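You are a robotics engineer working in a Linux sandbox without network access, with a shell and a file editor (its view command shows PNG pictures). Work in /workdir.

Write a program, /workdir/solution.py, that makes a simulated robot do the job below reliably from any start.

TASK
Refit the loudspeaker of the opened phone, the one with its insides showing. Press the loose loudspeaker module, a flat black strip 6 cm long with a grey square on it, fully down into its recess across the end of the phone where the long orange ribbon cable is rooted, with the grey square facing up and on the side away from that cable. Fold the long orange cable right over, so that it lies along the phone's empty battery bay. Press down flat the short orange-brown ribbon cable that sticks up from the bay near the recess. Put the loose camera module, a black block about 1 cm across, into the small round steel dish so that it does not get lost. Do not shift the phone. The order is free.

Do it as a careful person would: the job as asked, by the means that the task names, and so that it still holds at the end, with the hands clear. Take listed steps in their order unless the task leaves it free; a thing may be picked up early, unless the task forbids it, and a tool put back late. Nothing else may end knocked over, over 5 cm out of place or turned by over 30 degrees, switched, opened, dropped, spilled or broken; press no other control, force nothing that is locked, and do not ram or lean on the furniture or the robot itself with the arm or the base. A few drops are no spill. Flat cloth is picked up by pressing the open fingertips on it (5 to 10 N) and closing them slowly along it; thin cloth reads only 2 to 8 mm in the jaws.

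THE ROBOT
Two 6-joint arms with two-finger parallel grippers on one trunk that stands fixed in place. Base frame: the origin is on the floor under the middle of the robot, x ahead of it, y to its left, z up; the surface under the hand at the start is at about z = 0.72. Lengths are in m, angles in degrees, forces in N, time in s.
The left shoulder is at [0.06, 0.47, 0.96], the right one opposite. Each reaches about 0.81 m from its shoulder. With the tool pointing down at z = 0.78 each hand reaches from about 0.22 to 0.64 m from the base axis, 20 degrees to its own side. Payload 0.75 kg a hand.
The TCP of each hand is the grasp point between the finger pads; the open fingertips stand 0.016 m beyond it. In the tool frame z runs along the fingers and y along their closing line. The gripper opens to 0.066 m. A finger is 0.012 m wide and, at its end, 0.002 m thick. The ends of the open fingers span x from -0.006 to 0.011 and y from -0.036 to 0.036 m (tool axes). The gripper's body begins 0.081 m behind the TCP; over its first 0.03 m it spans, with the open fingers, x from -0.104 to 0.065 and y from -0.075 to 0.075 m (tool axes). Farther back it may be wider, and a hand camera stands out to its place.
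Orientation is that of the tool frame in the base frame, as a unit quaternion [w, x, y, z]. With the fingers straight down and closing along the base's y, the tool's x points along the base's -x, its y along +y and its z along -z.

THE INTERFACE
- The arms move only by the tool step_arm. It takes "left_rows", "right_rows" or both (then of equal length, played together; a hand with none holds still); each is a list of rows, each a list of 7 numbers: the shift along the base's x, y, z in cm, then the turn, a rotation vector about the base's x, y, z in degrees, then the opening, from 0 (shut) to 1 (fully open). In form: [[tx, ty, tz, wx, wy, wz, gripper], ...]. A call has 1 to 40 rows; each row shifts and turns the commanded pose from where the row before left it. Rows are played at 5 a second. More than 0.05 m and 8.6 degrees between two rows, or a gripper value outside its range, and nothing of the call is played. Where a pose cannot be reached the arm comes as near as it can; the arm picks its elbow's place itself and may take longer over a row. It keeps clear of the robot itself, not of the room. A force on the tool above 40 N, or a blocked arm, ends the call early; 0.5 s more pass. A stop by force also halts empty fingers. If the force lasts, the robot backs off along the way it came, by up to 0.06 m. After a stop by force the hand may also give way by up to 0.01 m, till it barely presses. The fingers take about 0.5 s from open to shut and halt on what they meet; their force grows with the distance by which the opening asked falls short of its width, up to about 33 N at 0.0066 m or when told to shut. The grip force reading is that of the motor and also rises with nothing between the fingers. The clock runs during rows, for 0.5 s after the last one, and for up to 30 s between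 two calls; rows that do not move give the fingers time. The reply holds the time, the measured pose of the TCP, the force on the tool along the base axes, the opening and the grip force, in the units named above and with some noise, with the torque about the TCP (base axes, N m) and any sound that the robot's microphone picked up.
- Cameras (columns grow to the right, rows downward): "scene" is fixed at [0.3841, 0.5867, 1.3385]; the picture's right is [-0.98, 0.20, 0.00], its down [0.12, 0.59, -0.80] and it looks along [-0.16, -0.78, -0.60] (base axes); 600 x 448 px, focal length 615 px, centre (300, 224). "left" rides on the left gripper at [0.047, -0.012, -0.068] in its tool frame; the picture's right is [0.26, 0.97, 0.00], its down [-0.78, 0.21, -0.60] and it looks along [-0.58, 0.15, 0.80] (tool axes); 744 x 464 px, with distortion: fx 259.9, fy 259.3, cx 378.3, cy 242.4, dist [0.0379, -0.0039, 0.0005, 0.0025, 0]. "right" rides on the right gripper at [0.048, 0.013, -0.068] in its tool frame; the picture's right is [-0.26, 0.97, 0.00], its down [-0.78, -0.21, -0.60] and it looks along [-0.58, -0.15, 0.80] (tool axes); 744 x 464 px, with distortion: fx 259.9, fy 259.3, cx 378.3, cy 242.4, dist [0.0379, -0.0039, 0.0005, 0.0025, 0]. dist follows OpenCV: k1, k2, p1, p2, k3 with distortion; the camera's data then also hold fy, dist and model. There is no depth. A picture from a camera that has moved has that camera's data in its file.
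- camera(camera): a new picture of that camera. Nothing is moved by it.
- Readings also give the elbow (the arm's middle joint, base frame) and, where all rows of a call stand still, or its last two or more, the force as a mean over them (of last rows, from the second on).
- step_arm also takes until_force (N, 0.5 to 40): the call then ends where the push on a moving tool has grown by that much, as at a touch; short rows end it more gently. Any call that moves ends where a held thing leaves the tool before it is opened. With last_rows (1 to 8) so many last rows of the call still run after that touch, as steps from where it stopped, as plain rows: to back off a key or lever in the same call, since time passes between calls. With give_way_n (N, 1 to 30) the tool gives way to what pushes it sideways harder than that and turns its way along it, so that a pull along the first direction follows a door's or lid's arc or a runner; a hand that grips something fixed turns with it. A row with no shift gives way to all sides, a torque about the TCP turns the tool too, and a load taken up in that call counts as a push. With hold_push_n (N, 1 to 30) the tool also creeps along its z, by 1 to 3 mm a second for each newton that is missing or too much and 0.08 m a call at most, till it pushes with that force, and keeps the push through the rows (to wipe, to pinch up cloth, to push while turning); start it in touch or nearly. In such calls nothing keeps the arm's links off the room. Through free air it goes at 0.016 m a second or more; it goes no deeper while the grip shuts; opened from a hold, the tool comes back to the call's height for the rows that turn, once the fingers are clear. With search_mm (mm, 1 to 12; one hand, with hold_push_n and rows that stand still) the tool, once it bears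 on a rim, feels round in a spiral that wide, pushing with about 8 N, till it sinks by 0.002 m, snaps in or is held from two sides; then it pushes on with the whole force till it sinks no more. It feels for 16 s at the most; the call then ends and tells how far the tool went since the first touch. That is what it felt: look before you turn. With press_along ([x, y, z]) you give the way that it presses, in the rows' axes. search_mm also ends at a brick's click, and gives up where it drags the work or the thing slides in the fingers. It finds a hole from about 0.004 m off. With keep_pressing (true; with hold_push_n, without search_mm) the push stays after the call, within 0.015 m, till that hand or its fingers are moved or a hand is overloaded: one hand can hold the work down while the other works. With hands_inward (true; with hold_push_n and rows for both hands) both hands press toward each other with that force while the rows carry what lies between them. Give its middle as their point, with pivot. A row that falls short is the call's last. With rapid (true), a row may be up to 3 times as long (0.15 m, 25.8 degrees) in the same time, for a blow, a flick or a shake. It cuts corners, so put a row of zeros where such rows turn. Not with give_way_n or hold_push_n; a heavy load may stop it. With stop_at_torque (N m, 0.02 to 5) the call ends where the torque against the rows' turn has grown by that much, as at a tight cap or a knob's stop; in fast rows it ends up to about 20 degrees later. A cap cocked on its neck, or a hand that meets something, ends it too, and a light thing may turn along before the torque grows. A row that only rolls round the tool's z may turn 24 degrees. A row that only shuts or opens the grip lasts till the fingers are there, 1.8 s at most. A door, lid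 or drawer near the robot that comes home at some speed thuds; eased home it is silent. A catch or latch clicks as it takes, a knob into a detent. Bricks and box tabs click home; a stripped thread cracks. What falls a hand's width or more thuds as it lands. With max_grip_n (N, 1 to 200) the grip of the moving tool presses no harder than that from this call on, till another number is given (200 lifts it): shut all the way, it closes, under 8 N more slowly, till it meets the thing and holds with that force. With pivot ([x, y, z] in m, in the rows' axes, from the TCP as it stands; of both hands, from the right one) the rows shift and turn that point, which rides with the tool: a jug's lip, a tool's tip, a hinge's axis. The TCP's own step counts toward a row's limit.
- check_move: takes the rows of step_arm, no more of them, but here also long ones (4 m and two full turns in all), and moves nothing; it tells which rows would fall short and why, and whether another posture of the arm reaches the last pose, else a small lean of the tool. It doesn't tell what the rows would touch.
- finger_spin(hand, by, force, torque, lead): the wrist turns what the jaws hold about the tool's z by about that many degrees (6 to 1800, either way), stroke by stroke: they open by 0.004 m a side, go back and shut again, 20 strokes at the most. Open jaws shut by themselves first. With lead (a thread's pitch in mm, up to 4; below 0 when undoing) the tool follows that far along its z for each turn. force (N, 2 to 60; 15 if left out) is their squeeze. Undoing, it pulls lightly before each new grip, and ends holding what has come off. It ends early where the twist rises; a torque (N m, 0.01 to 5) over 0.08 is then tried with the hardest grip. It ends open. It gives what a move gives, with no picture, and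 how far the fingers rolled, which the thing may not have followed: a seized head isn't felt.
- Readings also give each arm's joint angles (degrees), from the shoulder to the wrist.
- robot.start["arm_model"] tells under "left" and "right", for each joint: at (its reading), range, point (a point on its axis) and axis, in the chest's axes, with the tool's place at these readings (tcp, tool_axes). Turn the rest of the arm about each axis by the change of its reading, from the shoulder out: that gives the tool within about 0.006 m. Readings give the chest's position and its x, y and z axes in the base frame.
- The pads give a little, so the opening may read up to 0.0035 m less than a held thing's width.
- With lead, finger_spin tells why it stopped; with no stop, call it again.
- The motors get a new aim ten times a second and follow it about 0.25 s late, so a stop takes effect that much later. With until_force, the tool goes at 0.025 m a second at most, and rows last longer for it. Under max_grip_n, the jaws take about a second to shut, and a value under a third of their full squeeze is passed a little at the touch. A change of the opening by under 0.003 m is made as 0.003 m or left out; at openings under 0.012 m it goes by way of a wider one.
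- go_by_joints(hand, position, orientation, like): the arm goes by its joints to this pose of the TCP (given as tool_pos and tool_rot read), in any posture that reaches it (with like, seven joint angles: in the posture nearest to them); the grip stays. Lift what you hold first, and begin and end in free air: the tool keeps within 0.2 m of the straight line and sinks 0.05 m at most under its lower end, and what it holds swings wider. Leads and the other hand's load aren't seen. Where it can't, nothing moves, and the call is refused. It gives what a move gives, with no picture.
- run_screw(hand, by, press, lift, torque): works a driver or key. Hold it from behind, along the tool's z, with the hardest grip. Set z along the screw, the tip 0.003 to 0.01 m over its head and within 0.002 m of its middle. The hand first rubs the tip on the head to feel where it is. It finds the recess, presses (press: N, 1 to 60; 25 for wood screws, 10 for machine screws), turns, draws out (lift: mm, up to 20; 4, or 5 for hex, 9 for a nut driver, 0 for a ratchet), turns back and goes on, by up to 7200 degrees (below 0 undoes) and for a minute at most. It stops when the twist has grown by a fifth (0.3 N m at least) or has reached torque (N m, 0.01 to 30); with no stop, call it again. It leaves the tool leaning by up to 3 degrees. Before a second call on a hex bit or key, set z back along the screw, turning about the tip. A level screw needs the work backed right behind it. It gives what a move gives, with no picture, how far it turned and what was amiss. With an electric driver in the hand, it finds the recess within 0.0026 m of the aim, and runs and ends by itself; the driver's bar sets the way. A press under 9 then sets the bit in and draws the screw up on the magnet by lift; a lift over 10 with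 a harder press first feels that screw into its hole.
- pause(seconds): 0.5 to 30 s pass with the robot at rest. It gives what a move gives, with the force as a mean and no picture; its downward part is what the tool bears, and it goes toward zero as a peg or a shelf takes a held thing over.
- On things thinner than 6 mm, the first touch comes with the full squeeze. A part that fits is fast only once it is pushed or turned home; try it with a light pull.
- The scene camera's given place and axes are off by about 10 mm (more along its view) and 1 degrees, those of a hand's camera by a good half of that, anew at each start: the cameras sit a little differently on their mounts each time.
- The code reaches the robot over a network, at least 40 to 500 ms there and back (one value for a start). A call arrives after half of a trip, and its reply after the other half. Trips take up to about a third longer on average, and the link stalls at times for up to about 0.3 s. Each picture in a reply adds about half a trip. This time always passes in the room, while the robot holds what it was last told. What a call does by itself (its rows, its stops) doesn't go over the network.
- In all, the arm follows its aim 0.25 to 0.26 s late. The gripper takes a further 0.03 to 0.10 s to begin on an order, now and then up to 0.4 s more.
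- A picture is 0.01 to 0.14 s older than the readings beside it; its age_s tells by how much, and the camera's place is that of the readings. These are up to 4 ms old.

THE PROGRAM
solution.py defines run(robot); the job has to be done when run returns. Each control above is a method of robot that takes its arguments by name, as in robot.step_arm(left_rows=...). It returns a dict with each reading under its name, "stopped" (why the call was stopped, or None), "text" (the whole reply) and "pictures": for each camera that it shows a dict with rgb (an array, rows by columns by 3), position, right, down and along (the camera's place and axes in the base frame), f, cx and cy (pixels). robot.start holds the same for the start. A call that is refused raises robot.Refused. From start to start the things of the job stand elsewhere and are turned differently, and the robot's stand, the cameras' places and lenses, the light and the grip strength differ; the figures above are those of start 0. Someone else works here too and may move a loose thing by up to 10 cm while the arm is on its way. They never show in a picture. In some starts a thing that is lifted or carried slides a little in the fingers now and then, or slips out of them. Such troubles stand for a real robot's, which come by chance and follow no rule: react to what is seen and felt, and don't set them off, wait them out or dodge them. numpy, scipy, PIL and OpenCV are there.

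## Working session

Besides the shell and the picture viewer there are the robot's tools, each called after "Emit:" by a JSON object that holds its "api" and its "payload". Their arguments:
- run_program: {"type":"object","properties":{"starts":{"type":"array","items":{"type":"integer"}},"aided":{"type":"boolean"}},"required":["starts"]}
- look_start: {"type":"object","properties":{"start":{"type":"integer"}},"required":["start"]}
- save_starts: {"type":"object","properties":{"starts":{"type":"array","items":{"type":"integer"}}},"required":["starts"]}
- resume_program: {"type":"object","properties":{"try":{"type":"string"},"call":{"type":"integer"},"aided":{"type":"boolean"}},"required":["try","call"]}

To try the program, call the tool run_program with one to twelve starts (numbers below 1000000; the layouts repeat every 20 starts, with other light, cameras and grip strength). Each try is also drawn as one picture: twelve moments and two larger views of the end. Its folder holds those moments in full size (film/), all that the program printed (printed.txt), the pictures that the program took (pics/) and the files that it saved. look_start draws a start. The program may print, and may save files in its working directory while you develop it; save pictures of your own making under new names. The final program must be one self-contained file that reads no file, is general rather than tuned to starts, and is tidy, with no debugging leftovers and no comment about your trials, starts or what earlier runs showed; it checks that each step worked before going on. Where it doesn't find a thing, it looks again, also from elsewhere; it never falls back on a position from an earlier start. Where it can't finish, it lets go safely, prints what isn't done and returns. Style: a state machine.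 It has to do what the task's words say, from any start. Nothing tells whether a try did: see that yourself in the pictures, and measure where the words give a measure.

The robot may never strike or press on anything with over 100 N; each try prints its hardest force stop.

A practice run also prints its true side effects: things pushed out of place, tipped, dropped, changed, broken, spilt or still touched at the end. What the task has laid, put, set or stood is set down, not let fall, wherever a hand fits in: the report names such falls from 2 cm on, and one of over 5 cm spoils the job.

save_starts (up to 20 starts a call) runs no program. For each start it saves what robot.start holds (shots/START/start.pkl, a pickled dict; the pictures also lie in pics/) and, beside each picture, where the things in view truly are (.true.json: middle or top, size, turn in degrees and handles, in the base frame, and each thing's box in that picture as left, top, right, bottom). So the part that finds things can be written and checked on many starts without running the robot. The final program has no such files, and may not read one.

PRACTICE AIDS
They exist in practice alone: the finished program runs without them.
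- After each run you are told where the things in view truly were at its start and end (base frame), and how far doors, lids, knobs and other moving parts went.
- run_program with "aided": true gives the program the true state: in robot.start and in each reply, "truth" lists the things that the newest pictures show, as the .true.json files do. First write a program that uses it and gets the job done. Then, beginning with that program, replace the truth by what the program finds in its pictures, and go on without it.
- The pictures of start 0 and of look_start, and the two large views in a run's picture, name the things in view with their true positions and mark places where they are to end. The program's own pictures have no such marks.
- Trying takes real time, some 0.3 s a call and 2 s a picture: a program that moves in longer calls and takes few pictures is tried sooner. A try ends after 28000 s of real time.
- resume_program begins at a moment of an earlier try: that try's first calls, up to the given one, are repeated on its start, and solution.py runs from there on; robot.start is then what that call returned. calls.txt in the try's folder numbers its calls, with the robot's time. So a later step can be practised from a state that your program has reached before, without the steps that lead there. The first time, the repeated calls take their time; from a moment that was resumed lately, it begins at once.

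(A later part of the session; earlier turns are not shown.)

```bash
cd /workdir && cat src/10_geometry.py src/20_views.py
```

```text
"""Refit a phone's loudspeaker, lay down its two ribbon cables and put its camera module in the dish.

Each hand calibrates its camera on its own fingertips and its joints on the grain of the table.
All lengths are in metres; angles are in radians unless a name says otherwise.
"""
import itertools

import cv2
import numpy as np
from scipy.spatial.transform import Rotation

TABLE = 0.72
MM = 0.001
X, Y, Z = np.eye(3)


class Failed(Exception):
    """A step did not work; the message says what was seen."""


# ---------------------------------------------------------------- geometry

def turn(vector):
    """Rotation matrix of a rotation vector."""
    return cv2.Rodrigues(np.array(vector, float))[0]


def turn_vector(matrix):
    return Rotation.from_matrix(matrix).as_rotvec()


def unit(vectors):
    vectors = np.asarray(vectors, float)
    return vectors / np.maximum(np.linalg.norm(vectors, axis=-1, keepdims=True), 1e-12)


def wrapped(angle, period=2 * np.pi):
    return (angle + period / 2) % period - period / 2


class Pose:
    """A rigid placement; `pose @ other` chains placements or maps points."""

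    def __init__(self, R=np.eye(3), t=(0, 0, 0)):
        self.R, self.t = np.array(R, float), np.array(t, float)

    @classmethod
    def flat(cls, x, y, yaw, z=TABLE):
        return cls(turn(Z * yaw), (x, y, z))

    def __matmul__(self, other):
        if isinstance(other, Pose):
            return Pose(self.R @ other.R, self.R @ other.t + self.t)
        return np.asarray(other, float) @ self.R.T + self.t

    def inv(self):
        return Pose(self.R.T, -self.t @ self.R)

    def moved(self, step):
        """Shifted by step[:3] and, if given, turned about its own origin by step[3:]."""
        return Pose(turn(step[3:]) @ self.R if len(step) > 3 else self.R, self.t + step[:3])

    def step_to(self, other):
        return np.r_[other.t - self.t, turn_vector(other.R @ self.R.T)]

    @property
    def yaw(self):
        return np.arctan2(self.R[1, 0], self.R[0, 0])


def solve(misfit, x, spread, softness=0.7, rounds=4):
    """Robust least squares: minimise misfit(x), with x expected within `spread` of zero."""
    x, prior = np.array(x, float), np.ones(len(x)) / np.square(spread)
    for _ in range(rounds):
        r = misfit(x)
        J = np.stack([(misfit(x + 1e-6 * e) - r) / 1e-6 for e in np.eye(len(x))], 1)
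        scale = max(softness, 1.5 * np.median(np.abs(r))) if len(r) else softness
        weighted = J.T / (1 + (r / scale) ** 2)
        x -= np.linalg.solve(weighted @ J + np.diag(prior), weighted @ r + prior * x)
    return x


# ---------------------------------------------------------------- pictures

TIP = Pose(t=(0.0035, 0, 0.016))        # middle of the fingers' ends, in the tool frame
TIP_HALF_WIDTH = 4.9 * MM
TIP_THICKNESS = 2.1 * MM
FULL_OPENING = 0.066
OUTER_EDGE = np.array([0.205, 0.43, -1])    # run of a finger's edges, back from its end
INNER_EDGE = np.array([-0.354, 0.096, -1])


def sample(image, pixels):
    """Values of a one-channel float image at these pixels; NaN outside it."""
    flat = pixels.reshape(1, -1, 2).astype(np.float32)
    parts = [cv2.remap(image, flat[:, i:i + 30000], None, cv2.INTER_LINEAR, borderValue=np.nan)
             for i in range(0, flat.shape[1], 30000)]
    return np.concatenate(parts, 1).reshape(pixels.shape[:-1])


def blurred(image, sigma, weight=None):
    if weight is None:
        return cv2.GaussianBlur(image, (0, 0), sigma)
    return blurred(image * weight, sigma) / (blurred(weight, sigma) + 1e-6)


def disc(size):
    return cv2.getStructuringElement(cv2.MORPH_ELLIPSE, (size, size))


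def given_place(picture):
    axes = np.array([picture["right"], picture["down"], picture["along"]]).T
    return Pose(Rotation.from_matrix(axes).as_matrix(), picture["position"])


class Grid:
    """A level raster of points around the origin of `frame`; rows run along its x, columns along its y."""

    def __init__(self, frame, half_x, half_y, cell):
        self.frame, self.cell = frame, cell
        self.half = np.array([round(half_x / cell), round(half_y / cell)])

    def at(self, cells):
        xy = (np.asarray(cells, float) - self.half) * self.cell
        return self.frame @ np.concatenate([xy, np.zeros_like(xy[..., :1])], -1)

    def cell_of(self, points):
        return (self.frame.inv() @ points)[..., :2] / self.cell + self.half

    def points(self):
        return self.at(np.moveaxis(np.indices(2 * self.half + 1), 0, -1))


class View:
    """A hand camera's picture, with the camera's true pose once that is known."""

    def __init__(self, picture, arm, joints):
        self.arm, self.joints, self.opening = arm, joints, arm.opening
        self.pose = given_place(picture)
        self.focal = np.array([picture["f"], picture.get("fy", picture["f"])])
        self.centre = np.array([picture["cx"], picture["cy"]]) - 0.5
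        self.dist = np.array(picture.get("dist", np.zeros(5)), float)
        self.rgb = picture["rgb"].astype(np.float32)
        self.grey = self.rgb.mean(2)
        self._sort_pixels()

    def _sort_pixels(self):
        """Take the table's colour as the reference for tint and brightness, and mask the bare table."""
        smooth = blurred(self.rgb, 1.2) + 4
        level = smooth.mean(2)
        red, blue = np.log(smooth[..., 0] / smooth[..., 1]), np.log(smooth[..., 2] / smooth[..., 1])
        sandy = (level > 0.5 * np.percentile(level, 90)) & (red - blue > 0.2)
        if sandy.sum() < 1000:
            sandy = level >= np.percentile(level, 90)
        self.table_level = np.median(level[sandy])
        self.red = red - np.median(red[sandy])
        self.yellow = blue / min(np.median(blue[sandy]), -0.1)
        self.light = level / self.table_level
        tan = blurred(self.rgb[..., :2].mean(2) - self.rgb[..., 2], 0.7)
        self.tan = np.clip(tan / max(np.median(tan[sandy]), 10), -0.2, 1)
        wood = (np.abs(self.red) < 0.13) & (self.yellow > 0.3) & (self.yellow < 1.7) & (self.light > 0.4)
        wood = cv2.morphologyEx(wood.astype(np.uint8), cv2.MORPH_OPEN, disc(5))
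        _, labels, stats, _ = cv2.connectedComponentsWithStats(1 - wood)
        speck = stats[:, cv2.CC_STAT_AREA] < 500
        speck[np.unique(labels[self.light < 0.3])] = False
        self.wood = (wood | speck[labels]).astype(np.float32)

    @property
    def cell(self):
        """What one pixel covers on the table below the camera."""
        return (self.pose.t[2] - TABLE) / self.focal[0]

    def project(self, points, pose=None):
        local = (pose or self.pose).inv() @ points
        depth = np.maximum(local[..., 2], 1e-3)
        x, y = local[..., 0] / depth, local[..., 1] / depth
        k1, k2, p1, p2, _ = self.dist
        r = np.minimum(x * x + y * y, 6)
        gain = 1 + k1 * r + k2 * r * r
        bent = np.stack([x * gain + 2 * p1 * x * y + p2 * (r + 2 * x * x),
                         y * gain + 2 * p2 * x * y + p1 * (r + 2 * y * y)], -1)
        return bent * self.focal + self.centre

    def rays(self, pixels):
        bent = ((np.asarray(pixels, float) - self.centre) / self.focal).reshape(-1, 1, 2)
        straight = cv2.undistortPointsIter(bent, np.eye(3), self.dist, None, None, (3, 20, 1e-9)).reshape(-1, 2)
        return np.c_[straight, np.ones(len(straight))]

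    def ground(self, rays, pose=None, z=TABLE):
        pose = pose or self.pose
        way = rays @ pose.R.T
        return pose.t + way * ((z - pose.t[2]) / np.minimum(way[:, 2], -1e-3))[:, None]

    def from_above(self, grid, *images):
        """The images as they would look on the grid; NaN where the picture does not reach."""
        pixels = self.project(grid.points()).astype(np.float32)
        return [cv2.remap(image, pixels, None, cv2.INTER_LINEAR, borderValue=(np.nan,) * 3) for image in images]

    def detail(self, points):
        """How many pixels cover a square millimetre of the table at these points."""
        away = points - self.pose.t
        depth = np.maximum(away @ self.pose.R[:, 2], 0.5 * np.linalg.norm(away, axis=-1))
        return (self.focal[0] * MM) ** 2 * np.abs(away[..., 2]) / depth ** 3

    def clear(self, margin=2):
        """1 where the hand's own fingers do not hide the room."""
        mask = np.ones(self.grey.shape, np.uint8)
        for side in (-1, 1):
            rings = []
            for back, front, rear, inner, outer in ((0, 4.9, -4.9, 0, 2.1), (35, 15, -17.5, 3, 17.5),
                                                    (50, 22, -23, 4, 32), (75, 24, -27, 4, 36), (100, 24, -27, 4, 36)):
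                rings.append([(x * MM, side * (self.opening / 2 + y * MM), -back * MM)
                              for x in (front, rear) for y in (inner, outer)])
            for near, far in zip(rings, rings[1:]):
                corners = np.array(near + far)
                spans = np.linspace(corners[:, None], corners[None], 9).reshape(-1, 3)
                spans = spans[(self.arm.mount.inv() @ spans)[:, 2] > 0.008]
                if len(spans):
                    pixels = np.clip(self.project(spans, self.arm.mount), -3000, 3000)
                    cv2.fillConvexPoly(mask, cv2.convexHull(np.round(pixels).astype(np.int32)), 0)
        return cv2.erode(mask, disc(2 * margin + 1)).astype(np.float32)


class Edges:
    """Points on the edges of a thing, each with the edge's run and the direction to its brighter side."""

    def __init__(self, lines, spacing):
        rows = []
        for start, end, brighter in lines:
            start, end = np.array(start, float), np.array(end, float)
            count = max(2, round(np.linalg.norm(end - start) / spacing))
            rows += [(start + (end - start) * (k + 1) / (count + 1), unit(end - start), unit(brighter))
                     for k in range(count)]
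        self.points, self.run, self.brighter = np.moveaxis(np.array(rows), 1, 0)

    def seen(self, view, camera):
        """Pixels and pixel normals of the edges, for a camera placed in the thing's frame."""
        pixels = view.project(self.points, camera)
        normals = unit(view.project(self.points + 1e-4 * self.run, camera) - pixels)[:, ::-1] * (1, -1)
        side = ((view.project(self.points + 1e-4 * self.brighter, camera) - pixels) * normals).sum(1)
        return pixels, normals * np.where(side < 0, -1, 1)[:, None]

    def find(self, view, image, camera, reach, least, clear=None):
        """Look across each edge for the rise in brightness; gives a misfit function and who was found."""
        pixels, normals = self.seen(view, camera)
        steps = np.arange(-reach - 1.5, reach + 1.6, 0.5)
        profile = sample(image, pixels[:, None] + normals[:, None] * steps[:, None])
        rise, steps = np.nan_to_num(profile[:, 4:] - profile[:, :-4], nan=-1), steps[2:-2]
        best = (rise * (1 - 0.3 * (steps / reach) ** 2))[:, 1:-1].argmax(1) + 1
        before, peak, after = (rise[np.arange(len(best)), best + k] for k in (-1, 0, 1))
        offset = steps[best] + 0.25 * np.clip((before - after) / np.minimum(before - 2 * peak + after, -1e-9), -2, 2)
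        visible = np.isfinite(profile).all(1) if clear is None else sample(clear, pixels) > 0.99
        found = visible & (peak > least) & (peak > 0.9 * np.maximum(before, after))
        marks, normals = (pixels + normals * offset[:, None])[found], normals[found]
        return lambda pose: ((view.project(self.points[found], pose) - marks) * normals).sum(1), found, visible


def finger_edges(opening):
    lines = []
    for side in (-1, 1):
        mirror = np.array([1, side, 1])
        front = np.array([TIP_HALF_WIDTH, opening / 2, 0]) * mirror
        rear = front * (-1, 1, 1)
        outer = front + Y * side * TIP_THICKNESS
        lines += [(front, rear, Z - Y * side), (outer, outer + 0.025 * OUTER_EDGE * mirror, X + Y * side),
                  (rear, rear + 0.025 * INNER_EDGE * mirror, -X - Y * side)]
    return Edges(lines, 1.5 * MM)


def find_mount(views, nominal):
    """The camera's pose in the fingertip frame, from the fingers' outline in pictures at one opening."""
    view, edges = views[0], finger_edges(views[0].opening)
    image = np.minimum(np.max([v.grey / v.table_level for v in views], 0), 0.85).astype(np.float32)
    pixels, normals = edges.seen(view, nominal)
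    shift = np.zeros(3)
    for span, step, across in ((0.02, 0.002, 5), (0.003, 0.0007, 2.5)):
        ticks = np.arange(-span, span + 1e-9, step)
        shifts = shift + np.array(list(itertools.product(ticks, ticks, 2 * ticks))) @ nominal.R.T
        pixels, soft = view.project(edges.points - shifts[:, None], nominal), blurred(image, across / 2)
        contrast = sample(soft, pixels + normals * across) - sample(soft, pixels - normals * across)
        shift = shifts[np.nan_to_num(contrast).mean(1).argmax()]
    step = np.r_[shift, 0, 0, 0]
    for reach in (5, 3, 2):
        misfit, found, _ = edges.find(view, image, nominal.moved(step), reach, 0.06)
        step = solve(lambda s: misfit(nominal.moved(s)), step, [0.03] * 3 + [0.025] * 3, 0.4)
    if (np.abs(misfit(nominal.moved(step))) < 0.7).sum() < 0.6 * len(found):
        raise Failed("the fingertips are not clear in the picture")
    return nominal.moved(step)


def match_grain(first, second, search):
    """Rays of the same marks in the table's grain, as seen in two views."""
    none, half = np.zeros((0, 3)), 10
    low = min(first, second, key=lambda v: v.cell)
    cell, span = max(first.cell, second.cell), 1.5 * (low.pose.t[2] - TABLE)
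    grid = Grid(Pose(t=(*low.ground(Z[None])[0, :2], TABLE)), span, span, cell)
    textures, masks = [], []
    for view in (first, second):
        shade = blurred(np.log(view.rgb[..., :2].mean(2) + 10), 0.6 * cell / view.cell)
        shade, mask = np.nan_to_num(view.from_above(grid, shade, cv2.erode(view.wood, disc(5))))
        mask = (mask > 0.99).astype(np.float32)
        textures.append((blurred(shade, 0.8, mask) - blurred(shade, 5, mask)) * mask)
        masks.append(cv2.blur(mask, (2 * half + 1,) * 2))
    usable = ((masks[0] > 0.9) & (masks[1] > 0.7)).astype(np.uint8)
    corners = cv2.goodFeaturesToTrack(textures[0], 200, 0.003, 9, mask=usable, blockSize=7)
    if corners is None:
        return none, none
    reach = int(search / cell) + 2
    here, there = (np.pad(texture, half + reach) for texture in textures)
    size, pairs = 2 * half + 1, []
    for col, row in corners.reshape(-1, 2).astype(int):
        score = cv2.matchTemplate(there[row:row + size + 2 * reach, col:col + size + 2 * reach],
                                  here[row + reach:row + reach + size, col + reach:col + reach + size],
                                  cv2.TM_CCOEFF_NORMED)
        i, j = np.unravel_index(score.argmax(), score.shape)
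        if score[i, j] < 0.6 or min(i, j) == 0 or max(i, j) == 2 * reach:
            continue
        w = score[i - 1:i + 2, j - 1:j + 2]
        skew = (w[2, 2] + w[0, 0] - w[0, 2] - w[2, 0]) / 4
        bend = np.array([[w[2, 1] + w[0, 1] - 2 * w[1, 1], skew], [skew, w[1, 2] + w[1, 0] - 2 * w[1, 1]]])
        if np.linalg.eigvalsh(bend).max() < -0.015:
            fine = np.linalg.solve(bend, [w[0, 1] - w[2, 1], w[1, 0] - w[1, 2]]) / 2
            pairs.append([row, col, row + i - reach + fine[0], col + j - reach + fine[1]])
    if len(pairs) < 10:
        return none, none
    pairs = np.array(pairs)
    _, agree = cv2.findHomography(pairs[:, :2], pairs[:, 2:], cv2.USAC_MAGSAC, 1.5)
    if agree is None or agree.sum() < 10:
        return none, none
    pairs = pairs[agree.ravel() > 0]
    local = first.pose.inv() @ grid.at(pairs[:, :2]), second.pose.inv() @ grid.at(pairs[:, 2:])
    return [points / points[:, 2:] for points in local]


def grain_misfit(view, pose, rays, other_pose, other_rays):
    """By how many pixels the table marks of one view miss their twins in another."""
    local = other_pose.inv() @ view.ground(rays, pose)
    return ((local[:, :2] / local[:, 2:] - other_rays[:, :2]) * view.focal).ravel()
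```

```bash
cd /workdir && cat src/25_things.py
```

```text
# ---------------------------------------------------------------- things

def box(x0, x1, y0, y1):
    return [(x0, y0), (x1, y0), (x1, y1), (x0, y1)]


class Shape(Edges):
    """A thing's look: anticlockwise outlines in mm, each with its height and +1 if it is bright inside, -1 if dark.

    The thing's frame has its origin on the surface that it lies on.
    """

    def __init__(self, name, outlines, cell, turns, contrast, tan=0.0, solid=False, slack=0.4 * MM, least=1.1):
        self.name, self.cell, self.turns, self.contrast, self.tan = name, cell, turns, contrast, tan
        self.outlines, self.slack, self.least, lines = outlines, slack, least, []
        for corners, height, inside in outlines:
            corners = np.array([(x, y, height) for x, y in corners]) * MM
            lines += [(a, b, inside * np.cross(Z, b - a)) for a, b in zip(corners, np.roll(corners, -1, 0))]
        super().__init__(lines, cell)
        self.tops, self.height = self.points.copy(), np.median(self.points[:, 2])
        self.walls = np.zeros(len(self.points), bool)
        self.walls[:len(Edges(lines[:len(outlines[0][0])], cell).points)] = solid

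    def image(self, view):
        """Brightness, mixed with how much the colour is that of the table."""
        return self.tan * view.tan + (1 - self.tan) * np.minimum(view.grey / view.table_level, 1.1)

    def slopes(self, view, grid):
        """Rise of the image along the grid's axes, capped at the thing's contrast, and where the view tells it."""
        image = blurred(self.image(view), max(0.5 * grid.cell / view.cell, 0.3))
        image, clear = view.from_above(grid, image, view.clear())
        slope = np.nan_to_num(np.stack(np.gradient(blurred(image, 0.8)))) * 4 / self.contrast
        weight = cv2.erode((np.nan_to_num(clear) > 0.99).astype(np.float32), disc(5)) * view.detail(grid.points())
        return slope / np.maximum(np.hypot(*slope), 1) * weight, weight

    def search(self, views, centre, span, count=4):
        """The likeliest level poses at the centre's height and within `span` of it, each with its score."""
        grid = Grid(Pose(t=centre + Z * self.height), span[0], span[1], self.cell)
        slope, weight = map(sum, zip(*(self.slopes(view, grid) for view in views)))
        slope = (slope / (weight + 0.05 * weight.max() + 1e-9)).astype(np.float32)
        half = int(np.hypot(*self.tops[:, :2].T).max() / self.cell) + 2
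        best, best_yaw = np.zeros_like(weight), np.zeros_like(weight)
        for yaw in np.arange(self.turns) * 2 * np.pi / self.turns:
            R = turn(Z * yaw)
            cells = tuple(np.round(self.tops @ R.T / self.cell).astype(int).T[:2] + half)
            score = 0
            for part, rise in zip(slope, (self.brighter @ R.T).T):
                kernel = np.zeros((2 * half + 1,) * 2, np.float32)
                np.add.at(kernel, cells, rise / len(rise))
                score = score + cv2.filter2D(part, -1, kernel, borderType=cv2.BORDER_CONSTANT)
            best_yaw[score > best] = yaw
            best = np.maximum(best, score)
        poses = []
        while len(poses) < count and best.max() > 0.2:
            cell = np.unravel_index(best.argmax(), best.shape)
            poses.append((Pose.flat(*grid.at(cell)[:2], best_yaw[cell], centre[2]), best.max()))
            cv2.circle(best, (int(cell[1]), int(cell[0])), max(half // 3, 5), 0, -1)
        return poses

    def fit(self, view, guess, spread, reach=2 * MM):
        """Refine a pose on one view; gives it with the shares of the edges that are in view and that fit."""
        image, clear, step = self.image(view), view.clear(), np.zeros(6)
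        eye = guess.inv() @ view.pose.t
        self.points = self.tops.copy()
        self.points[self.walls & (((eye - self.tops) * self.brighter).sum(1) > 0), 2] = 0
        scale = view.focal[0] / np.linalg.norm(eye)
        wide = np.clip(reach * scale, 2, 9)
        for pixels in (wide, max(wide / 2, 2), 2):
            misfit, found, visible = self.find(view, image, guess.moved(step).inv() @ view.pose, round(pixels),
                                               0.2 * self.contrast, clear)
            if found.sum() < 8:
                return guess, visible.mean(), 0.0
            step = solve(lambda s: misfit(guess.moved(s).inv() @ view.pose), step, 3 * np.array(spread), 0.4)
        pose = guess.moved(step)
        close = np.abs(misfit(pose.inv() @ view.pose)) < max(0.9, self.slack * scale)
        return pose, visible.mean(), close.sum() / max(visible.sum(), 1)

    def locate(self, views, centre, span):
        """The thing's pose as these views show it, or None."""
        best, best_merit = None, self.least
        for guess, score in self.search(views, np.array(centre), span):
            near = sorted(views, key=lambda view: -view.detail(guess.t))
            fits = [fit for fit in (self.fit(view, guess, LYING) for view in near) if fit[1] > 0.55][:3]
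            if fits and score + np.median([fit[2] for fit in fits]) > best_merit:
                best, best_merit = max(fits, key=lambda fit: fit[2])[0], score + np.median([fit[2] for fit in fits])
        return best


LYING = [4 * MM, 4 * MM, 0.2 * MM, 0.001, 0.001, 0.15]      # how far a fit may move a thing that lies on the table

# The phone's frame is that of the seated loudspeaker: x runs from its grey square to the long cable, y along the phone.
PHONE = Shape("phone", [
    (box(-24.2, -5.4, -8.6, 6.5), 1.5, 1),      # pad in the recess
    (box(9.7, 16.2, 22.8, 81.4), 1.5, -1),      # dark strips in the battery bay
    (box(-20.8, -14.8, 83.7, 94.8), 1.5, -1),
    (box(20.2, 25.6, 22.6, 34.6), 1.5, -1),
    (box(20.5, 25.6, 68.7, 86.3), 1.5, -1),
    (box(-12.9, -6.2, 102.1, 120.9), 5.1, 1),   # shields on the main board
    (box(-3.3, 9.9, 107.2, 121.3), 5.1, 1),
    (box(-2.5, 5.1, 99.3, 105.6), 4.8, 1),
    (box(11.9, 24.5, 101.2, 122.9), 4.9, 1),
    (box(-29.6, -13.5, 115.6, 121.8), 5.1, 1),
], cell=2 * MM, turns=120, contrast=0.35)
SPEAKER_OUTLINE = [(-29.8, -7.5), (-26.5, -10.5), (19.8, -10.5), (21.3, -8.1), (27.8, -8), (29.5, -5.6), (29.8, 3.9),
                   (21.3, 10.5), (-29.8, 10.5)]
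GREY_SQUARE = [(-24, -8.6), (-7.9, -8.6), (-5.4, -6), (-5.4, 6.5), (-24, 6.5)]
SPEAKER = Shape("loudspeaker", [(SPEAKER_OUTLINE, 2.8, -1), (GREY_SQUARE, 3.2, 1)],
                cell=1.5 * MM, turns=72, contrast=0.35, solid=True)
MODULE_OUTLINE = [(3.9, -3.9), (3.9, 3.9), (-3.8, 3.9), (-3.8, 2.5), (-7.5, 4.3), (-7.3, 0.3), (-3.9, -2.7), (-3.9, -3.9)]
MODULE = Shape("camera module", [(MODULE_OUTLINE, 3.3, -1)], cell=1 * MM, turns=24, contrast=0.9, tan=0.5, solid=True, least=0.95)
DISH = Shape("dish", [([(35 * np.cos(a), 35 * np.sin(a)) for a in np.arange(36) * np.pi / 18], 16.0, -1)],
             cell=2 * MM, turns=1, contrast=0.6, tan=1.0, slack=1.2 * MM)


class Cable:
    """A ribbon hinged on the phone. Its angle counts from lying flat along the bay."""

    def __init__(self, name, root, hinge_yaw, skew, length, width):
        self.name, self.skew, self.length, self.width = name, skew, length, width
        self.hinge = Pose(turn(Z * hinge_yaw), np.array(root) * MM)

    def point(self, distance, angle):
        """A point of the ribbon's middle line, in the phone's frame."""
        return self.hinge @ np.multiply.outer(distance, (self.skew, np.cos(angle), np.sin(angle)))

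    def angle(self, views, phone):
        """The angle at which the ribbon's outer part best covers the orange in these views."""
        angles, scores = np.radians(np.arange(-4, 150)), []
        distances = np.linspace(0.45, 0.9, 12) * self.length
        line = np.array([self.point(distances, angle) for angle in angles])
        across = np.array([-0.8, -0.3, 0, 0.3, 0.8])[:, None, None, None] * self.width * X
        for view in views:
            pixels = view.project(phone @ (line + across))
            orange = np.where(sample(view.clear(), pixels) > 0.99, np.clip(sample(view.red, pixels) / 0.25, 0, 1), np.nan)
            scores.append(np.nan_to_num(orange[1:4].mean(0) - orange[[0, 4]].mean(0) / 2, nan=0.15).mean(1))
        score = np.mean(scores, 0)
        return angles[score.argmax()], score.max()


LONG_CABLE = Cable("long cable", (28.8, 12, 7), np.radians(9.5), 0.15, 88 * MM, 8 * MM)
SHORT_CABLE = Cable("short cable", (-22, 13, 3), 0, 0, 36 * MM, 10 * MM)
```

```bash
cd /workdir && cat src/30_arm.py
```

```text
# ---------------------------------------------------------------- arms

JOINTS = [0, 1, 3, 4, 5, 6]                             # the readings that belong to real joints
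WRIST_BACK = 0.216                                      # from the fingertips to the wrist's centre
STIFFNESS = np.array([100, 132, 227, 60, 60, 15])       # N m per radian
FRICTION = np.radians([0.15, 1.3, 0.35, 0.25, 0.35, 0.25])  # how far each joint trails its command
SPARE = np.radians([4, 3, 20, 4, 4, 4])                 # kept from each joint's limits
BODY_FRONT, BODY_TOP = 0.187, 0.92                      # the platform that the arms stand on
HAND_CORNERS = np.array([(x, y, z) for x, y in ((-0.107, -0.03), (-0.107, 0.03), (0.075, -0.04), (0.075, 0.04), (0, -0.08), (0, 0.08))
                         for z in (-0.1, -0.17)])
OFFSET_SPREAD = np.r_[np.radians([0.5, 0.5, 0.5, 4, 4, 6, 0.4, 0.4]), [4 * MM] * 3, [1 * MM] * 3]


def stance(point, heading, lean):
    """Fingertip pose with a level closing line and the lowest part of the fingers' ends at this point.

    At heading 0 the camera is on the far side of the hand; a positive lean swings the fingers its way.
    """
    R = turn(Z * heading) @ turn(-Y * lean) @ np.diag([1, -1, -1])
    ahead = TIP_HALF_WIDTH * np.clip(lean / 0.4, -0.8, 0.8)
    return Pose(R, np.add(point, turn(Z * heading) @ (ahead, 0, TIP_HALF_WIDTH * abs(np.sin(lean)))))


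class Arm:
    """One arm, steered by the true pose of its fingertips in spite of friction and false readings."""

    def __init__(self, robot, side):
        self.robot, self.side = robot, side
        self.sign = 1 if side == "left" else -1
        model, chest = robot.start["arm_model"][side], np.array(robot.start["chest position"])
        self.zero, self.limits = np.radians(model["at"])[JOINTS], np.radians(model["range"])[JOINTS]
        self.pivots, self.axes = np.array(model["point"])[JOINTS] + chest, unit(model["axis"])[JOINTS]
        self.shoulder, self.rest = self.pivots[1], stance((0.36, 0.32 * self.sign, 1.0), np.pi, 0)
        tool_axes = Rotation.from_matrix(np.array(model["tool_axes"]).T).as_matrix()
        self.tool = Pose(tool_axes, chest + model["tcp"])
        self.offsets = np.zeros(14)     # six joints, tilt and shift of the arm's foot, shift of the fingers
        self._take(robot.start)
        self.given_mount = self.mount = self._read_tip().inv() @ given_place(robot.start["pictures"][side])
        self.command, self.grip = self.joints.copy(), self.opening
        self.trail = np.stack([np.zeros(6), FRICTION], 1)
        self.trail_doubt = np.array([np.diag([np.radians(1.5), f / 4]) ** 2 for f in FRICTION])

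    # -- kinematics

    def forward(self, joints):
        """Fingertip pose and Jacobian for these joint angles."""
        chain, axes, pivots = Pose(), [], []
        for axis, pivot, angle in zip(self.axes, self.pivots, joints - self.zero):
            axes.append(chain.R @ axis)
            pivots.append(chain @ pivot)
            R = turn(axis * angle)
            chain = chain @ Pose(R, pivot - R @ pivot)
        tip = chain @ self.tool @ TIP
        return tip, np.vstack([np.cross(axes, tip.t - pivots).T, np.transpose(axes)])

    def inverse(self, tip, seed):
        """Joint angles near `seed` that give this fingertip pose, or None."""
        joints = np.array(seed)
        for _ in range(40):
            pose, J = self.forward(joints)
            error = pose.step_to(tip)
            if np.abs(error).max() < 1e-5:
                return joints
            step = np.linalg.solve(J.T @ J + 1e-6 * np.eye(6), J.T @ error)
            joints += step * min(1, 0.3 / np.abs(step).max())
        return None

    def _corrections(self, offsets):
        tilt = turn((*offsets[6:8], 0))
        return Pose(tilt, self.shoulder - tilt @ self.shoulder + offsets[8:11]), Pose(t=offsets[11:])

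    def modelled(self, joints, offsets=None):
        """The true pose of the fingertips at these joint readings."""
        offsets = self.offsets if offsets is None else offsets
        foot, fingers = self._corrections(offsets)
        return foot @ self.forward(joints + offsets[:6])[0] @ fingers

    @property
    def tip(self):
        return self.modelled(self.joints)

    def joints_for(self, tip, seed=None):
        """The joint readings at which the fingertips truly have this pose, or None."""
        foot, fingers = self._corrections(self.offsets)
        if seed is None:
            reach = tip.t - self.shoulder
            swing = np.arctan2(-self.sign * reach[1], reach[0])
            seed = np.array([swing, 0.4, 1.5, 0, 1.1, wrapped(swing + np.pi + self.sign * tip.yaw)])
        joints = self.inverse(foot.inv() @ tip @ fingers.inv(), seed + self.offsets[:6])
        return None if joints is None else wrapped(joints - self.offsets[:6])

    def reaches(self, tip):
        """The joint readings for this pose if it is within easy reach and clear of the robot's body, else None."""
        if np.linalg.norm(tip @ (-Z * WRIST_BACK) - self.shoulder) > 0.63:
            return None
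        joints = self.joints_for(tip)
        if joints is None:
            return None
        spare = np.minimum(joints - self.limits[:, 0], self.limits[:, 1] - joints)
        corners = self.forward(joints)[0] @ HAND_CORNERS
        clear = (corners[:, 0] > BODY_FRONT) | (corners[:, 2] > BODY_TOP)
        clear &= (tip @ HAND_CORNERS)[:, 2] > TABLE + 0.028
        return joints if (spare > SPARE).all() and clear.all() else None

    # -- readings

    def _read_tip(self):
        w, x, y, z = self.reply[self.side + "_tool_rot"]
        return Pose(Rotation.from_quat([x, y, z, w]).as_matrix(), self.reply[self.side + "_tool_pos"]) @ TIP

    def _take(self, reply):
        self.reply = reply
        coarse = np.radians(reply[self.side + "_joint angles"])[JOINTS]
        fine = self.inverse(self._read_tip(), coarse)
        self.joints = coarse if fine is None else fine
        self.opening = reply[self.side + "_gripper_width"]
        self.force = np.array(reply[self.side + "_ft_force"])

    def photograph(self):
        picture = self.robot.camera(camera=self.side)["pictures"][self.side]
        joints = self.inverse(given_place(picture) @ self.given_mount.inv(), self.joints)
        if joints is not None:
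            self.joints = joints
        view = View(picture, self, self.joints)
        view.pose = self.tip @ self.mount
        return view

    # -- motion

    def _play(self, commands, **options):
        """Send the motors through these joint commands, one row each or more where the step is long."""
        rows, before = [], self.forward(self.command)[0] @ TIP.inv()
        for command in commands:
            after = self.forward(command)[0] @ TIP.inv()
            step = before.step_to(after)
            parts = int(max(np.linalg.norm(step[:3]) / 0.048, np.linalg.norm(step[3:]) / 0.145)) + 1
            row = [*(step[:3] * 100 / parts), *np.degrees(step[3:] / parts), np.clip(self.grip / FULL_OPENING, 0, 1)]
            rows += [[float(value) for value in row]] * parts
            before = after
        self.command = commands[-1]
        for first in range(0, len(rows), 40):
            self._take(self.robot.step_arm(**{self.side + "_rows": rows[first:first + 40]}, **options))
            if self.reply["stopped"]:
                self.command = self.joints - self.trail[:, 0]
                raise Failed(f"the {self.side} arm was stopped: {self.reply['stopped']}")

    def _learn_trail(self, goal, way, travel):
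        """Update each joint's sag and friction from how far it missed its goal."""
        for k in np.flatnonzero(np.abs(way) > 0.5):
            row, doubt = np.array([1, -way[k]]), self.trail_doubt[k]
            doubt += np.diag([np.radians(0.03) + 0.02 * travel, FRICTION[k] * (0.02 + 0.2 * min(travel, 1))]) ** 2
            gain = doubt @ row / (row @ doubt @ row + np.radians(0.12) ** 2)
            self.trail[k] += gain * (self.joints[k] - goal[k])
            self.trail[k, 1] = np.clip(self.trail[k, 1], 0.3 * FRICTION[k], 2 * FRICTION[k])
            doubt -= np.outer(gain, row @ doubt)

    def _path(self, tips, pace):
        """Joint goals, one a row, that take the fingertips along straight lines through these poses."""
        goals, place = [self.joints], self.tip.t
        for tip in tips:
            first, last = goals[-1], self.joints_for(tip)
            if last is None:
                raise Failed(f"the {self.side} arm cannot reach {tip.t.round(3)}")
            count = int(max(np.linalg.norm(tip.t - place) / pace, np.abs(last - first).max() / min(8 * pace, 0.13))) + 1
            for share in np.arange(1, count) / count:
                between = first + share * (last - first)
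                straight = self.joints_for(Pose(self.modelled(between).R, place + share * (tip.t - place)), between)
                goals.append(between if straight is None else straight)
            goals.append(last)
            place = tip.t
        return goals

    def follow(self, tips, pace=0.02, free=True):
        """Move the fingertips through these poses, `pace` a row, pushing each joint through its friction."""
        goals = self._path(tips, pace)
        sag, friction = self.trail.T
        way, anchor, commands = np.zeros(6), goals[0], []
        for goal in goals[1:]:
            moving = np.abs(goal - anchor) > np.radians(0.025)
            way, anchor = np.where(moving, np.sign(goal - anchor), way), np.where(moving, goal, anchor)
            commands.append(goal - sag + way * friction)
        eased = goals[-1] - sag + way * friction * (1, 0.3, 0.7, 1, 1, 1)
        self._play(commands + [commands[-1]] * 2 + [eased])
        if free:
            self._learn_trail(goals[-1], way, np.linalg.norm((goals[-1] - goals[0])[:5]))

    def go(self, tip, pace=0.02, within=1 * MM, tries=4):
        """Move to this pose and correct until the fingertips rest within that distance of it."""
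        for _ in range(tries):
            self.follow([tip], pace)
            error = self.tip.step_to(tip)
            if np.linalg.norm(error[:3]) < within and np.linalg.norm(error[3:]) < max(0.008, 8 * within):
                break

    def touch_down(self, tip):
        """Lower the fingertips onto the surface that is expected at this pose, till they sink no farther."""
        self.follow([tip.moved(-Z * MM)], 3 * MM, free=False)
        for _ in range(4):
            before = self.tip.t[2]
            self._play([self.command + self._yield(-Z * 1.5)] * 2)
            if before - self.tip.t[2] < 0.3 * MM:
                return

    def _yield(self, force):
        """By how much the joints' commands must lead for the fingertips to exert this force."""
        return self.forward(self.joints)[1][:3].T @ force / STIFFNESS

    def press(self, force):
        """Press straight down with this force and ease off again; tells whether a click was heard."""
        rest, lead = self.command, self._yield(-Z * force)
        self._play([rest + lead * share for share in (0.2, 0.4, 0.6, 0.8, 1, 1, 1, 1)])
        print('   press', force, self.force, (self.tip.t * 1000).round(1))
        clicked = "click" in self.reply["text"]
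        self._play([rest + lead * share for share in (0.8, 0.6, 0.4, 0.2, 0)])
        return clicked

    def set_opening(self, width, **options):
        self.grip = width
        self._play([self.command] * 3, **options)


    def park(self):
        """Go to a resting place off to the side, from free air; this also makes the motors' aim known again."""
        tool, self.command = self.rest @ TIP.inv(), self.inverse(self.rest, self.joints_for(self.rest))
        x, y, z, w = Rotation.from_matrix(tool.R).as_quat().tolist()
        self._take(self.robot.go_by_joints(hand=self.side, position=tool.t.tolist(), orientation=[w, x, y, z],
                                           like=np.degrees(np.insert(self.command, 2, 0)).tolist()))


def calibrate(arms, views):
    """Find each camera's mount, then the offsets under which all views agree on the table's grain."""
    own = [[view for view in views if view.arm is arm] for arm in arms]
    for arm, group in zip(arms, own):
        arm.mount = find_mount(group, arm.given_mount)
    pairs = [pair for group in own for pair in itertools.combinations(group, 2)] + list(zip(*own))

    def cameras(offsets):
        return {view: arm.modelled(view.joints, part) @ arm.mount
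                for arm, group, part in zip(arms, own, np.split(offsets, 2)) for view in group}

    def misfit(offsets):
        poses = cameras(offsets)
        return np.concatenate([grain_misfit(a, poses[a], rays, poses[b], twins) for a, b, rays, twins in matches])

    offsets = np.concatenate([arm.offsets for arm in arms])
    for search in (0.04, 0.02, 0.003):
        for view, pose in cameras(offsets).items():
            view.pose = pose
        matches = [(a, b, *match_grain(a, b, search)) for a, b in pairs]
        matches = [match for match in matches if len(match[2])]
        if len(matches) < len(views):
            raise Failed("too little of the table's grain was matched")
        offsets = solve(misfit, offsets, np.tile(OFFSET_SPREAD, 2), rounds=6)
    if np.median(np.abs(misfit(offsets))) > 0.8:
        raise Failed("the views do not agree")
    for view, pose in cameras(offsets).items():
        view.pose = pose
    for arm, part in zip(arms, np.split(offsets, 2)):
        arm.offsets = part
    return np.median(np.abs(misfit(offsets))), [len(m[2]) for m in matches[-6:]]
```

```bash
cd /workdir && cat src/40_job.py solution.py dev.py
```

```text
# ---------------------------------------------------------------- the job

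CLEAR = TABLE + 0.125       # fingertips at this height pass over a standing cable
CARRY = TABLE + 0.026       # things are carried just over the dish's rim, so that a slip is no fall
RIM = 7 * MM                # the phone's rim, over the table
RECESS = 1.5 * MM           # the floor of the recess
DISH_FLOOR = 1.5 * MM
BENCH, BENCH_SPAN = (0.44, 0, TABLE), (0.24, 0.34)
LEANS = np.radians(np.arange(-40, 31, 5))
# Fingertips' place (y toward the hand's own side), heading (toward the other side) and lean, in degrees.
SURVEY = [((0.38, 0.10, 0.91), -170, 0), ((0.40, 0.10, 0.89), -90, 10), ((0.42, 0.10, 0.89), 10, 25),
          ((0.50, 0.02, 0.88), 25, 35), ((0.38, -0.02, 0.87), 20, 25), ((0.38, 0.08, 0.86), -25, 0)]
LOOKOUTS = [((0.33, 0.12, 0.93), 0, 20), ((0.46, 0.14, 0.93), -20, 20), ((0.44, 0.02, 0.90), 20, 30)]


def awkward(lean):
    """Cost of a lean: a little toward the camera's side gives the best view."""
    return abs(lean - 0.1) + max(-lean, 0)


def hover(tip, height=CLEAR):
    """The pose drawn back along the fingers to this height."""
    return tip @ Pose(t=Z * min((height - tip.t[2]) / tip.R[2, 2], 0))


class Job:
    def __init__(self, robot):
        self.arms = [Arm(robot, "left"), Arm(robot, "right")]
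        self.arm, self.places, self.bench = None, {}, []

    # -- getting about

    def choose(self, options):
        """Of these (cost, poses, ...) options, the cheapest whose poses one arm reaches without unwinding its wrist."""
        for option in sorted(options, key=lambda option: option[0]):
            poses = option[1]
            for arm in sorted(self.arms, key=lambda a: max(np.linalg.norm(p.t - a.shoulder) for p in poses)):
                joints = list(itertools.takewhile(lambda q: q is not None, map(arm.reaches, poses + [hover(poses[0])])))
                if len(joints) > len(poses) and np.ptp(np.array(joints)[:, 5]) < 1.2 * np.pi:
                    return (arm, *option[1:])
        return None

    def rise(self):
        """Draw the working hand straight up, then back to a clear height."""
        tip = self.arm.tip
        if tip.t[2] < CLEAR - 0.01:
            lifted = tip.moved(Z * max(CARRY - tip.t[2], 0))
            self.arm.follow([lifted, hover(lifted)], 0.012)

    def use(self, arm):
        """Make this arm the working one, or neither; the other goes out of the way."""
        if self.arm not in (arm, None):
            self.rise()
            self.arm.follow([stance((0.38, 0.1 * self.arm.sign, 0.93), self.arm.tip.yaw, 0), self.arm.rest], 0.04)
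        elif self.arm is None and arm:
            pass
        if arm and arm is not self.arm:
            arm.follow([stance((0.38, 0.1 * arm.sign, 0.93), np.pi, 0)], 0.04)
        self.arm = arm

    def come_over(self, arm, tip, opening):
        self.use(arm)
        self.rise()
        arm.grip = opening
        arm.follow([hover(tip)], 0.03)

    # -- looking

    def tour(self, arm, stations):
        views = []
        for (x, y, z), heading, lean in stations:
            self.come_over(arm, stance((x, y * arm.sign, z), -arm.sign * np.radians(heading), np.radians(lean)), FULL_OPENING)
            views.append(arm.photograph())
        return views

    def find(self, shape):
        """Where the thing was last seen; if that is not known, look for it from above with either hand."""
        for arm in sorted(self.arms, key=lambda arm: arm is not self.arm):
            if self.places.get(shape) is None:
                self.bench = self.tour(arm, LOOKOUTS)
                self.places[shape] = shape.locate(self.bench, BENCH, BENCH_SPAN)
        if self.places[shape] is None:
            raise Failed(f"the {shape.name} is not to be seen")
        return self.places[shape]

    def spot(self, shape):
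        """Look at a thing from where the hand is; gives the view, and how far the thing is from where it was."""
        view, was = self.arm.photograph(), self.places[shape]
        pose, visible, agreeing = shape.fit(view, Pose.flat(*was.t[:2], was.yaw), LYING)
        if visible < 0.35 or agreeing < 0.75 or shape is MODULE:
            pose = shape.locate([view], (*was.t[:2], TABLE), (0.14, 0.14))
        self.places[shape] = pose
        if pose is None:
            raise Failed(f"the {shape.name} is not where it was")
        print('   spot', shape.name, (pose.t * 1000).round(1), np.degrees(pose.yaw).round(1), round(visible, 2), round(agreeing, 2))
        return view, np.linalg.norm(pose.t - was.t)

    def survey(self):
        for arm in self.arms:
            arm.park()
        self.bench = [view for arm in self.arms for view in self.tour(arm, SURVEY)]
        print(calibrate(self.arms, self.bench))
        self.places = {shape: shape.locate(self.bench, BENCH, BENCH_SPAN) for shape in (PHONE, SPEAKER, MODULE, DISH)}

    # -- cables

    def on_phone(self, points, turn_by=0.0, leans=LEANS):
        """Options for taking the fingertips through these points of the phone's frame, closing along its length."""
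        phone = self.find(PHONE)
        return [(awkward(lean), [stance(p, phone.yaw + turn_by + flip, lean) for p in phone @ np.array(points)], flip, lean)
                for flip in (0, np.pi) for lean in leans]

    def stroke(self, points, opening):
        """Look at the phone from above the first point, then sweep the fingertips through all of them."""
        plan = self.choose(self.on_phone([points[0], points[len(points) // 2], points[-1]]))
        if plan is None:
            raise Failed("the cable is out of reach")
        arm, poses, flip, lean = plan
        self.come_over(arm, poses[0], opening)
        if self.spot(PHONE)[1] > 0.01:
            raise Failed("the phone has been moved")
        phone = self.places[PHONE]
        poses = [stance(point, phone.yaw + flip, lean) for point in phone @ np.array(points)]
        arm.go(poses[0].moved(Z * 0.03), 0.015, 2 * MM)
        arm.go(poses[0], 0.01, 1.5 * MM)
        arm.follow(poses[1:-1], 5 * MM)
        print('   stroke', arm.side, np.degrees([flip, lean]), (arm.tip.step_to(poses[-2])[:3] * 1000).round(1))
        for _ in range(3):
            arm.follow(poses[-1:], 3 * MM, free=False)
            print('   stroke end', (arm.tip.step_to(poses[-1])[:3] * 1000).round(1))
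            if arm.tip.t[2] < poses[-1].t[2] + 0.5 * MM:
                break
        self.rise()

    def raise_long_cable(self):
        """Straddle the overhanging cable and push its end past upright with the inner face of one finger."""
        points = []
        for angle in np.radians(np.arange(150, 55, -8)):
            below_end = 18 * MM * np.clip((angle - 1.2) / 0.4, 0, 1)
            distance = LONG_CABLE.length - 18 * MM + below_end
            points.append(LONG_CABLE.point(distance, angle) - Z * below_end * 0.8 + Y * FULL_OPENING / 2)
        self.stroke(points, FULL_OPENING)

    def lay_down(self, cable, start):
        """Follow the cable's arc down with the shut fingers."""
        distance = 0.8 * cable.length
        angles = np.r_[np.arange(start, 6 * MM / distance, -5 * MM / distance), 4 * MM / distance, 0]
        self.stroke([cable.point(distance, angle) for angle in angles], 0)

    def cable_angle(self, cable):
        points = [cable.point(0.5 * cable.length, 0) + Z * 0.11]
        arm, poses, *_ = self.choose(self.on_phone(points))
        self.come_over(arm, poses[0], FULL_OPENING)
        view, _ = self.spot(PHONE)
        angle, score = cable.angle([view], self.places[PHONE])
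        print('   angle', cable.name, np.degrees(angle), round(score, 2))
        return angle
import sys,time; sys.path.insert(0,'/workdir')
from core import *
from dev import *
def run(robot):
    R=Rec(robot)
    try: body(R)
    finally: R.save()
def body(robot):
    J=Job(robot); J.survey()
    print({k.name:None if v is None else v.t.round(3) for k,v in J.places.items()})
    print([c.angle(J.bench,J.places[PHONE]) for c in (LONG_CABLE,SHORT_CABLE)])
    J.raise_long_cable(); J.cable_angle(LONG_CABLE)
    J.lay_down(LONG_CABLE,np.radians(100)); J.cable_angle(LONG_CABLE)
    J.lay_down(SHORT_CABLE,np.radians(80)); J.cable_angle(SHORT_CABLE)
    J.use(None)
"""dev only: logging proxy"""
import pickle,sys,traceback,numpy as np
np.set_printoptions(suppress=True,linewidth=200)
SHORT={'old loudspeaker module':'spk','phone speaker seat':'seat','wide orange flat cable':'root','wide cable middle':'mid','wide cable plug':'plug','short brown flat cable':'short','front camera module':'mod','steel screw dish':'dish'}
class Rec:
    def __init__(s,robot): s._r=robot; s.start=robot.start; s.Refused=robot.Refused; s.log=[]; s.seen={}
    def __getattr__(s,name):
        f=getattr(s._r,name)
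        def call(**kw):
            r=f(**kw); s.log.append((name,kw,r))
            extra=[l for l in r['text'].split('\n') if not l.startswith(('time_s','left_','right_','chest','taken')) and 'joints allow' not in l]
            if extra or r.get('stopped'): print('   [call %d %s]'%(len(s.log),name),r.get('stopped'),extra)
            s.watch(r)
            return r
        return call
    def watch(s,r):
        out=[]
        for t in r.get('truth') or []:
            k=SHORT.get(t['name'])
            if not k: continue
            val=t['now'] if 'now' in t else (*(t.get('centre') or t['top']),t.get('yaw'),t.get('tilt'))
            if s.seen.get(k)!=val: out.append(f'{k}={val}'); s.seen[k]=val
        if out: print('   [call %d truth]'%len(s.log),' '.join(out))
    def save(s): pickle.dump(dict(start=s.start,log=s.log),open('rec.pkl','wb'))
class Refused(Exception): pass
class End(BaseException): pass
class Replay:
    """feeds a recorded run back to the program"""
    Refused=Refused
    def __init__(s,run): d=pickle.load(open(run+'/rec.pkl','rb')); s.start=d['start']; s.rec=d['log']; s.n=0
    def __getattr__(s,name):
        if name.startswith('__'): raise AttributeError(name)
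        def call(**kw):
            if s.n>=len(s.rec) or s.rec[s.n][0]!=name: raise End(f'replay ends at {s.n}')
            s.n+=1; return s.rec[s.n-1][2]
        return call
```

```bash
cd /workdir && ls runs/010_start1 runs/010_start1/pics | head -80; cat runs/010_start1/printed.txt; cat runs/010_start1/calls.txt | tail -20
```

```text
runs/010_start1:
calls.txt
film
film.png
pics
printed.txt
rec.pkl
solution.py

runs/010_start1/pics:
000_left.json
000_left.png
000_right.json
000_right.png
000_scene.json
000_scene.png
006_left.json
006_left.png
009_left.json
009_left.png
012_left.json
012_left.png
014_left.json
014_left.png
016_left.json
016_left.png
019_left.json
019_left.png
025_right.json
025_right.png
028_right.json
028_right.png
031_right.json
031_right.png
033_right.json
033_right.png
035_right.json
035_right.png
038_right.json
038_right.png
041_right.json
041_right.png
   [call 1 truth] spk=(0.487, 0.05, 0.722, -90.0, 0) seat=(0.342, -0.028, 0.722, -92.0, None) root=60.0 short=52.0 mod=(0.427, 0.03, 0.722, -126.0, 0) dish=(0.546, -0.02, 0.728, 23.0, 0) plug=-11.0 mid=-7.1
(np.float64(0.2102600345673278), [107, 138, 158, 160, 171, 154])
{'phone': array([ 0.343, -0.025,  0.72 ]), 'loudspeaker': array([0.487, 0.053, 0.72 ]), 'camera module': array([0.426, 0.031, 0.72 ]), 'dish': array([ 0.545, -0.017,  0.72 ])}
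[(np.float64(2.1642082724729685), np.float32(0.64037484)), (np.float64(0.9424777960769379), np.float32(0.59751314))]
Traceback (most recent call last):
  File "solution.py", line 6, in run
    try: body(R)
         ~~~~^^^
  File "solution.py", line 12, in body
    J.raise_long_cable(); J.cable_angle(LONG_CABLE)
    ~~~~~~~~~~~~~~~~~~^^
  File "/workdir/core.py", line 887, in raise_long_cable
    self.stroke(points, FULL_OPENING)
    ~~~~~~~~~~~^^^^^^^^^^^^^^^^^^^^^^
  File "/workdir/core.py", line 865, in stroke
    if self.spot(PHONE)[1] > 0.01:
       ~~~~~~~~~^^^^^^^
  File "/workdir/core.py", line 839, in spot
    raise Failed(f"the {shape.name} is not where it was")
core.Failed: the phone is not where it was
13 20.1 s camera
14 23.1 s step_arm
15 23.2 s camera
16 31.9 s step_arm
17 32.6 s step_arm
18 35.2 s step_arm
19 36.8 s step_arm
20 36.9 s camera
21 40.3 s step_arm
22 40.4 s camera
23 45.9 s step_arm
24 46.0 s camera
25 48.0 s step_arm
26 48.1 s camera
27 50.4 s step_arm
28 50.5 s camera
29 53.3 s step_arm
30 53.4 s camera
31 74.1 s step_arm
32 74.2 s camera
```

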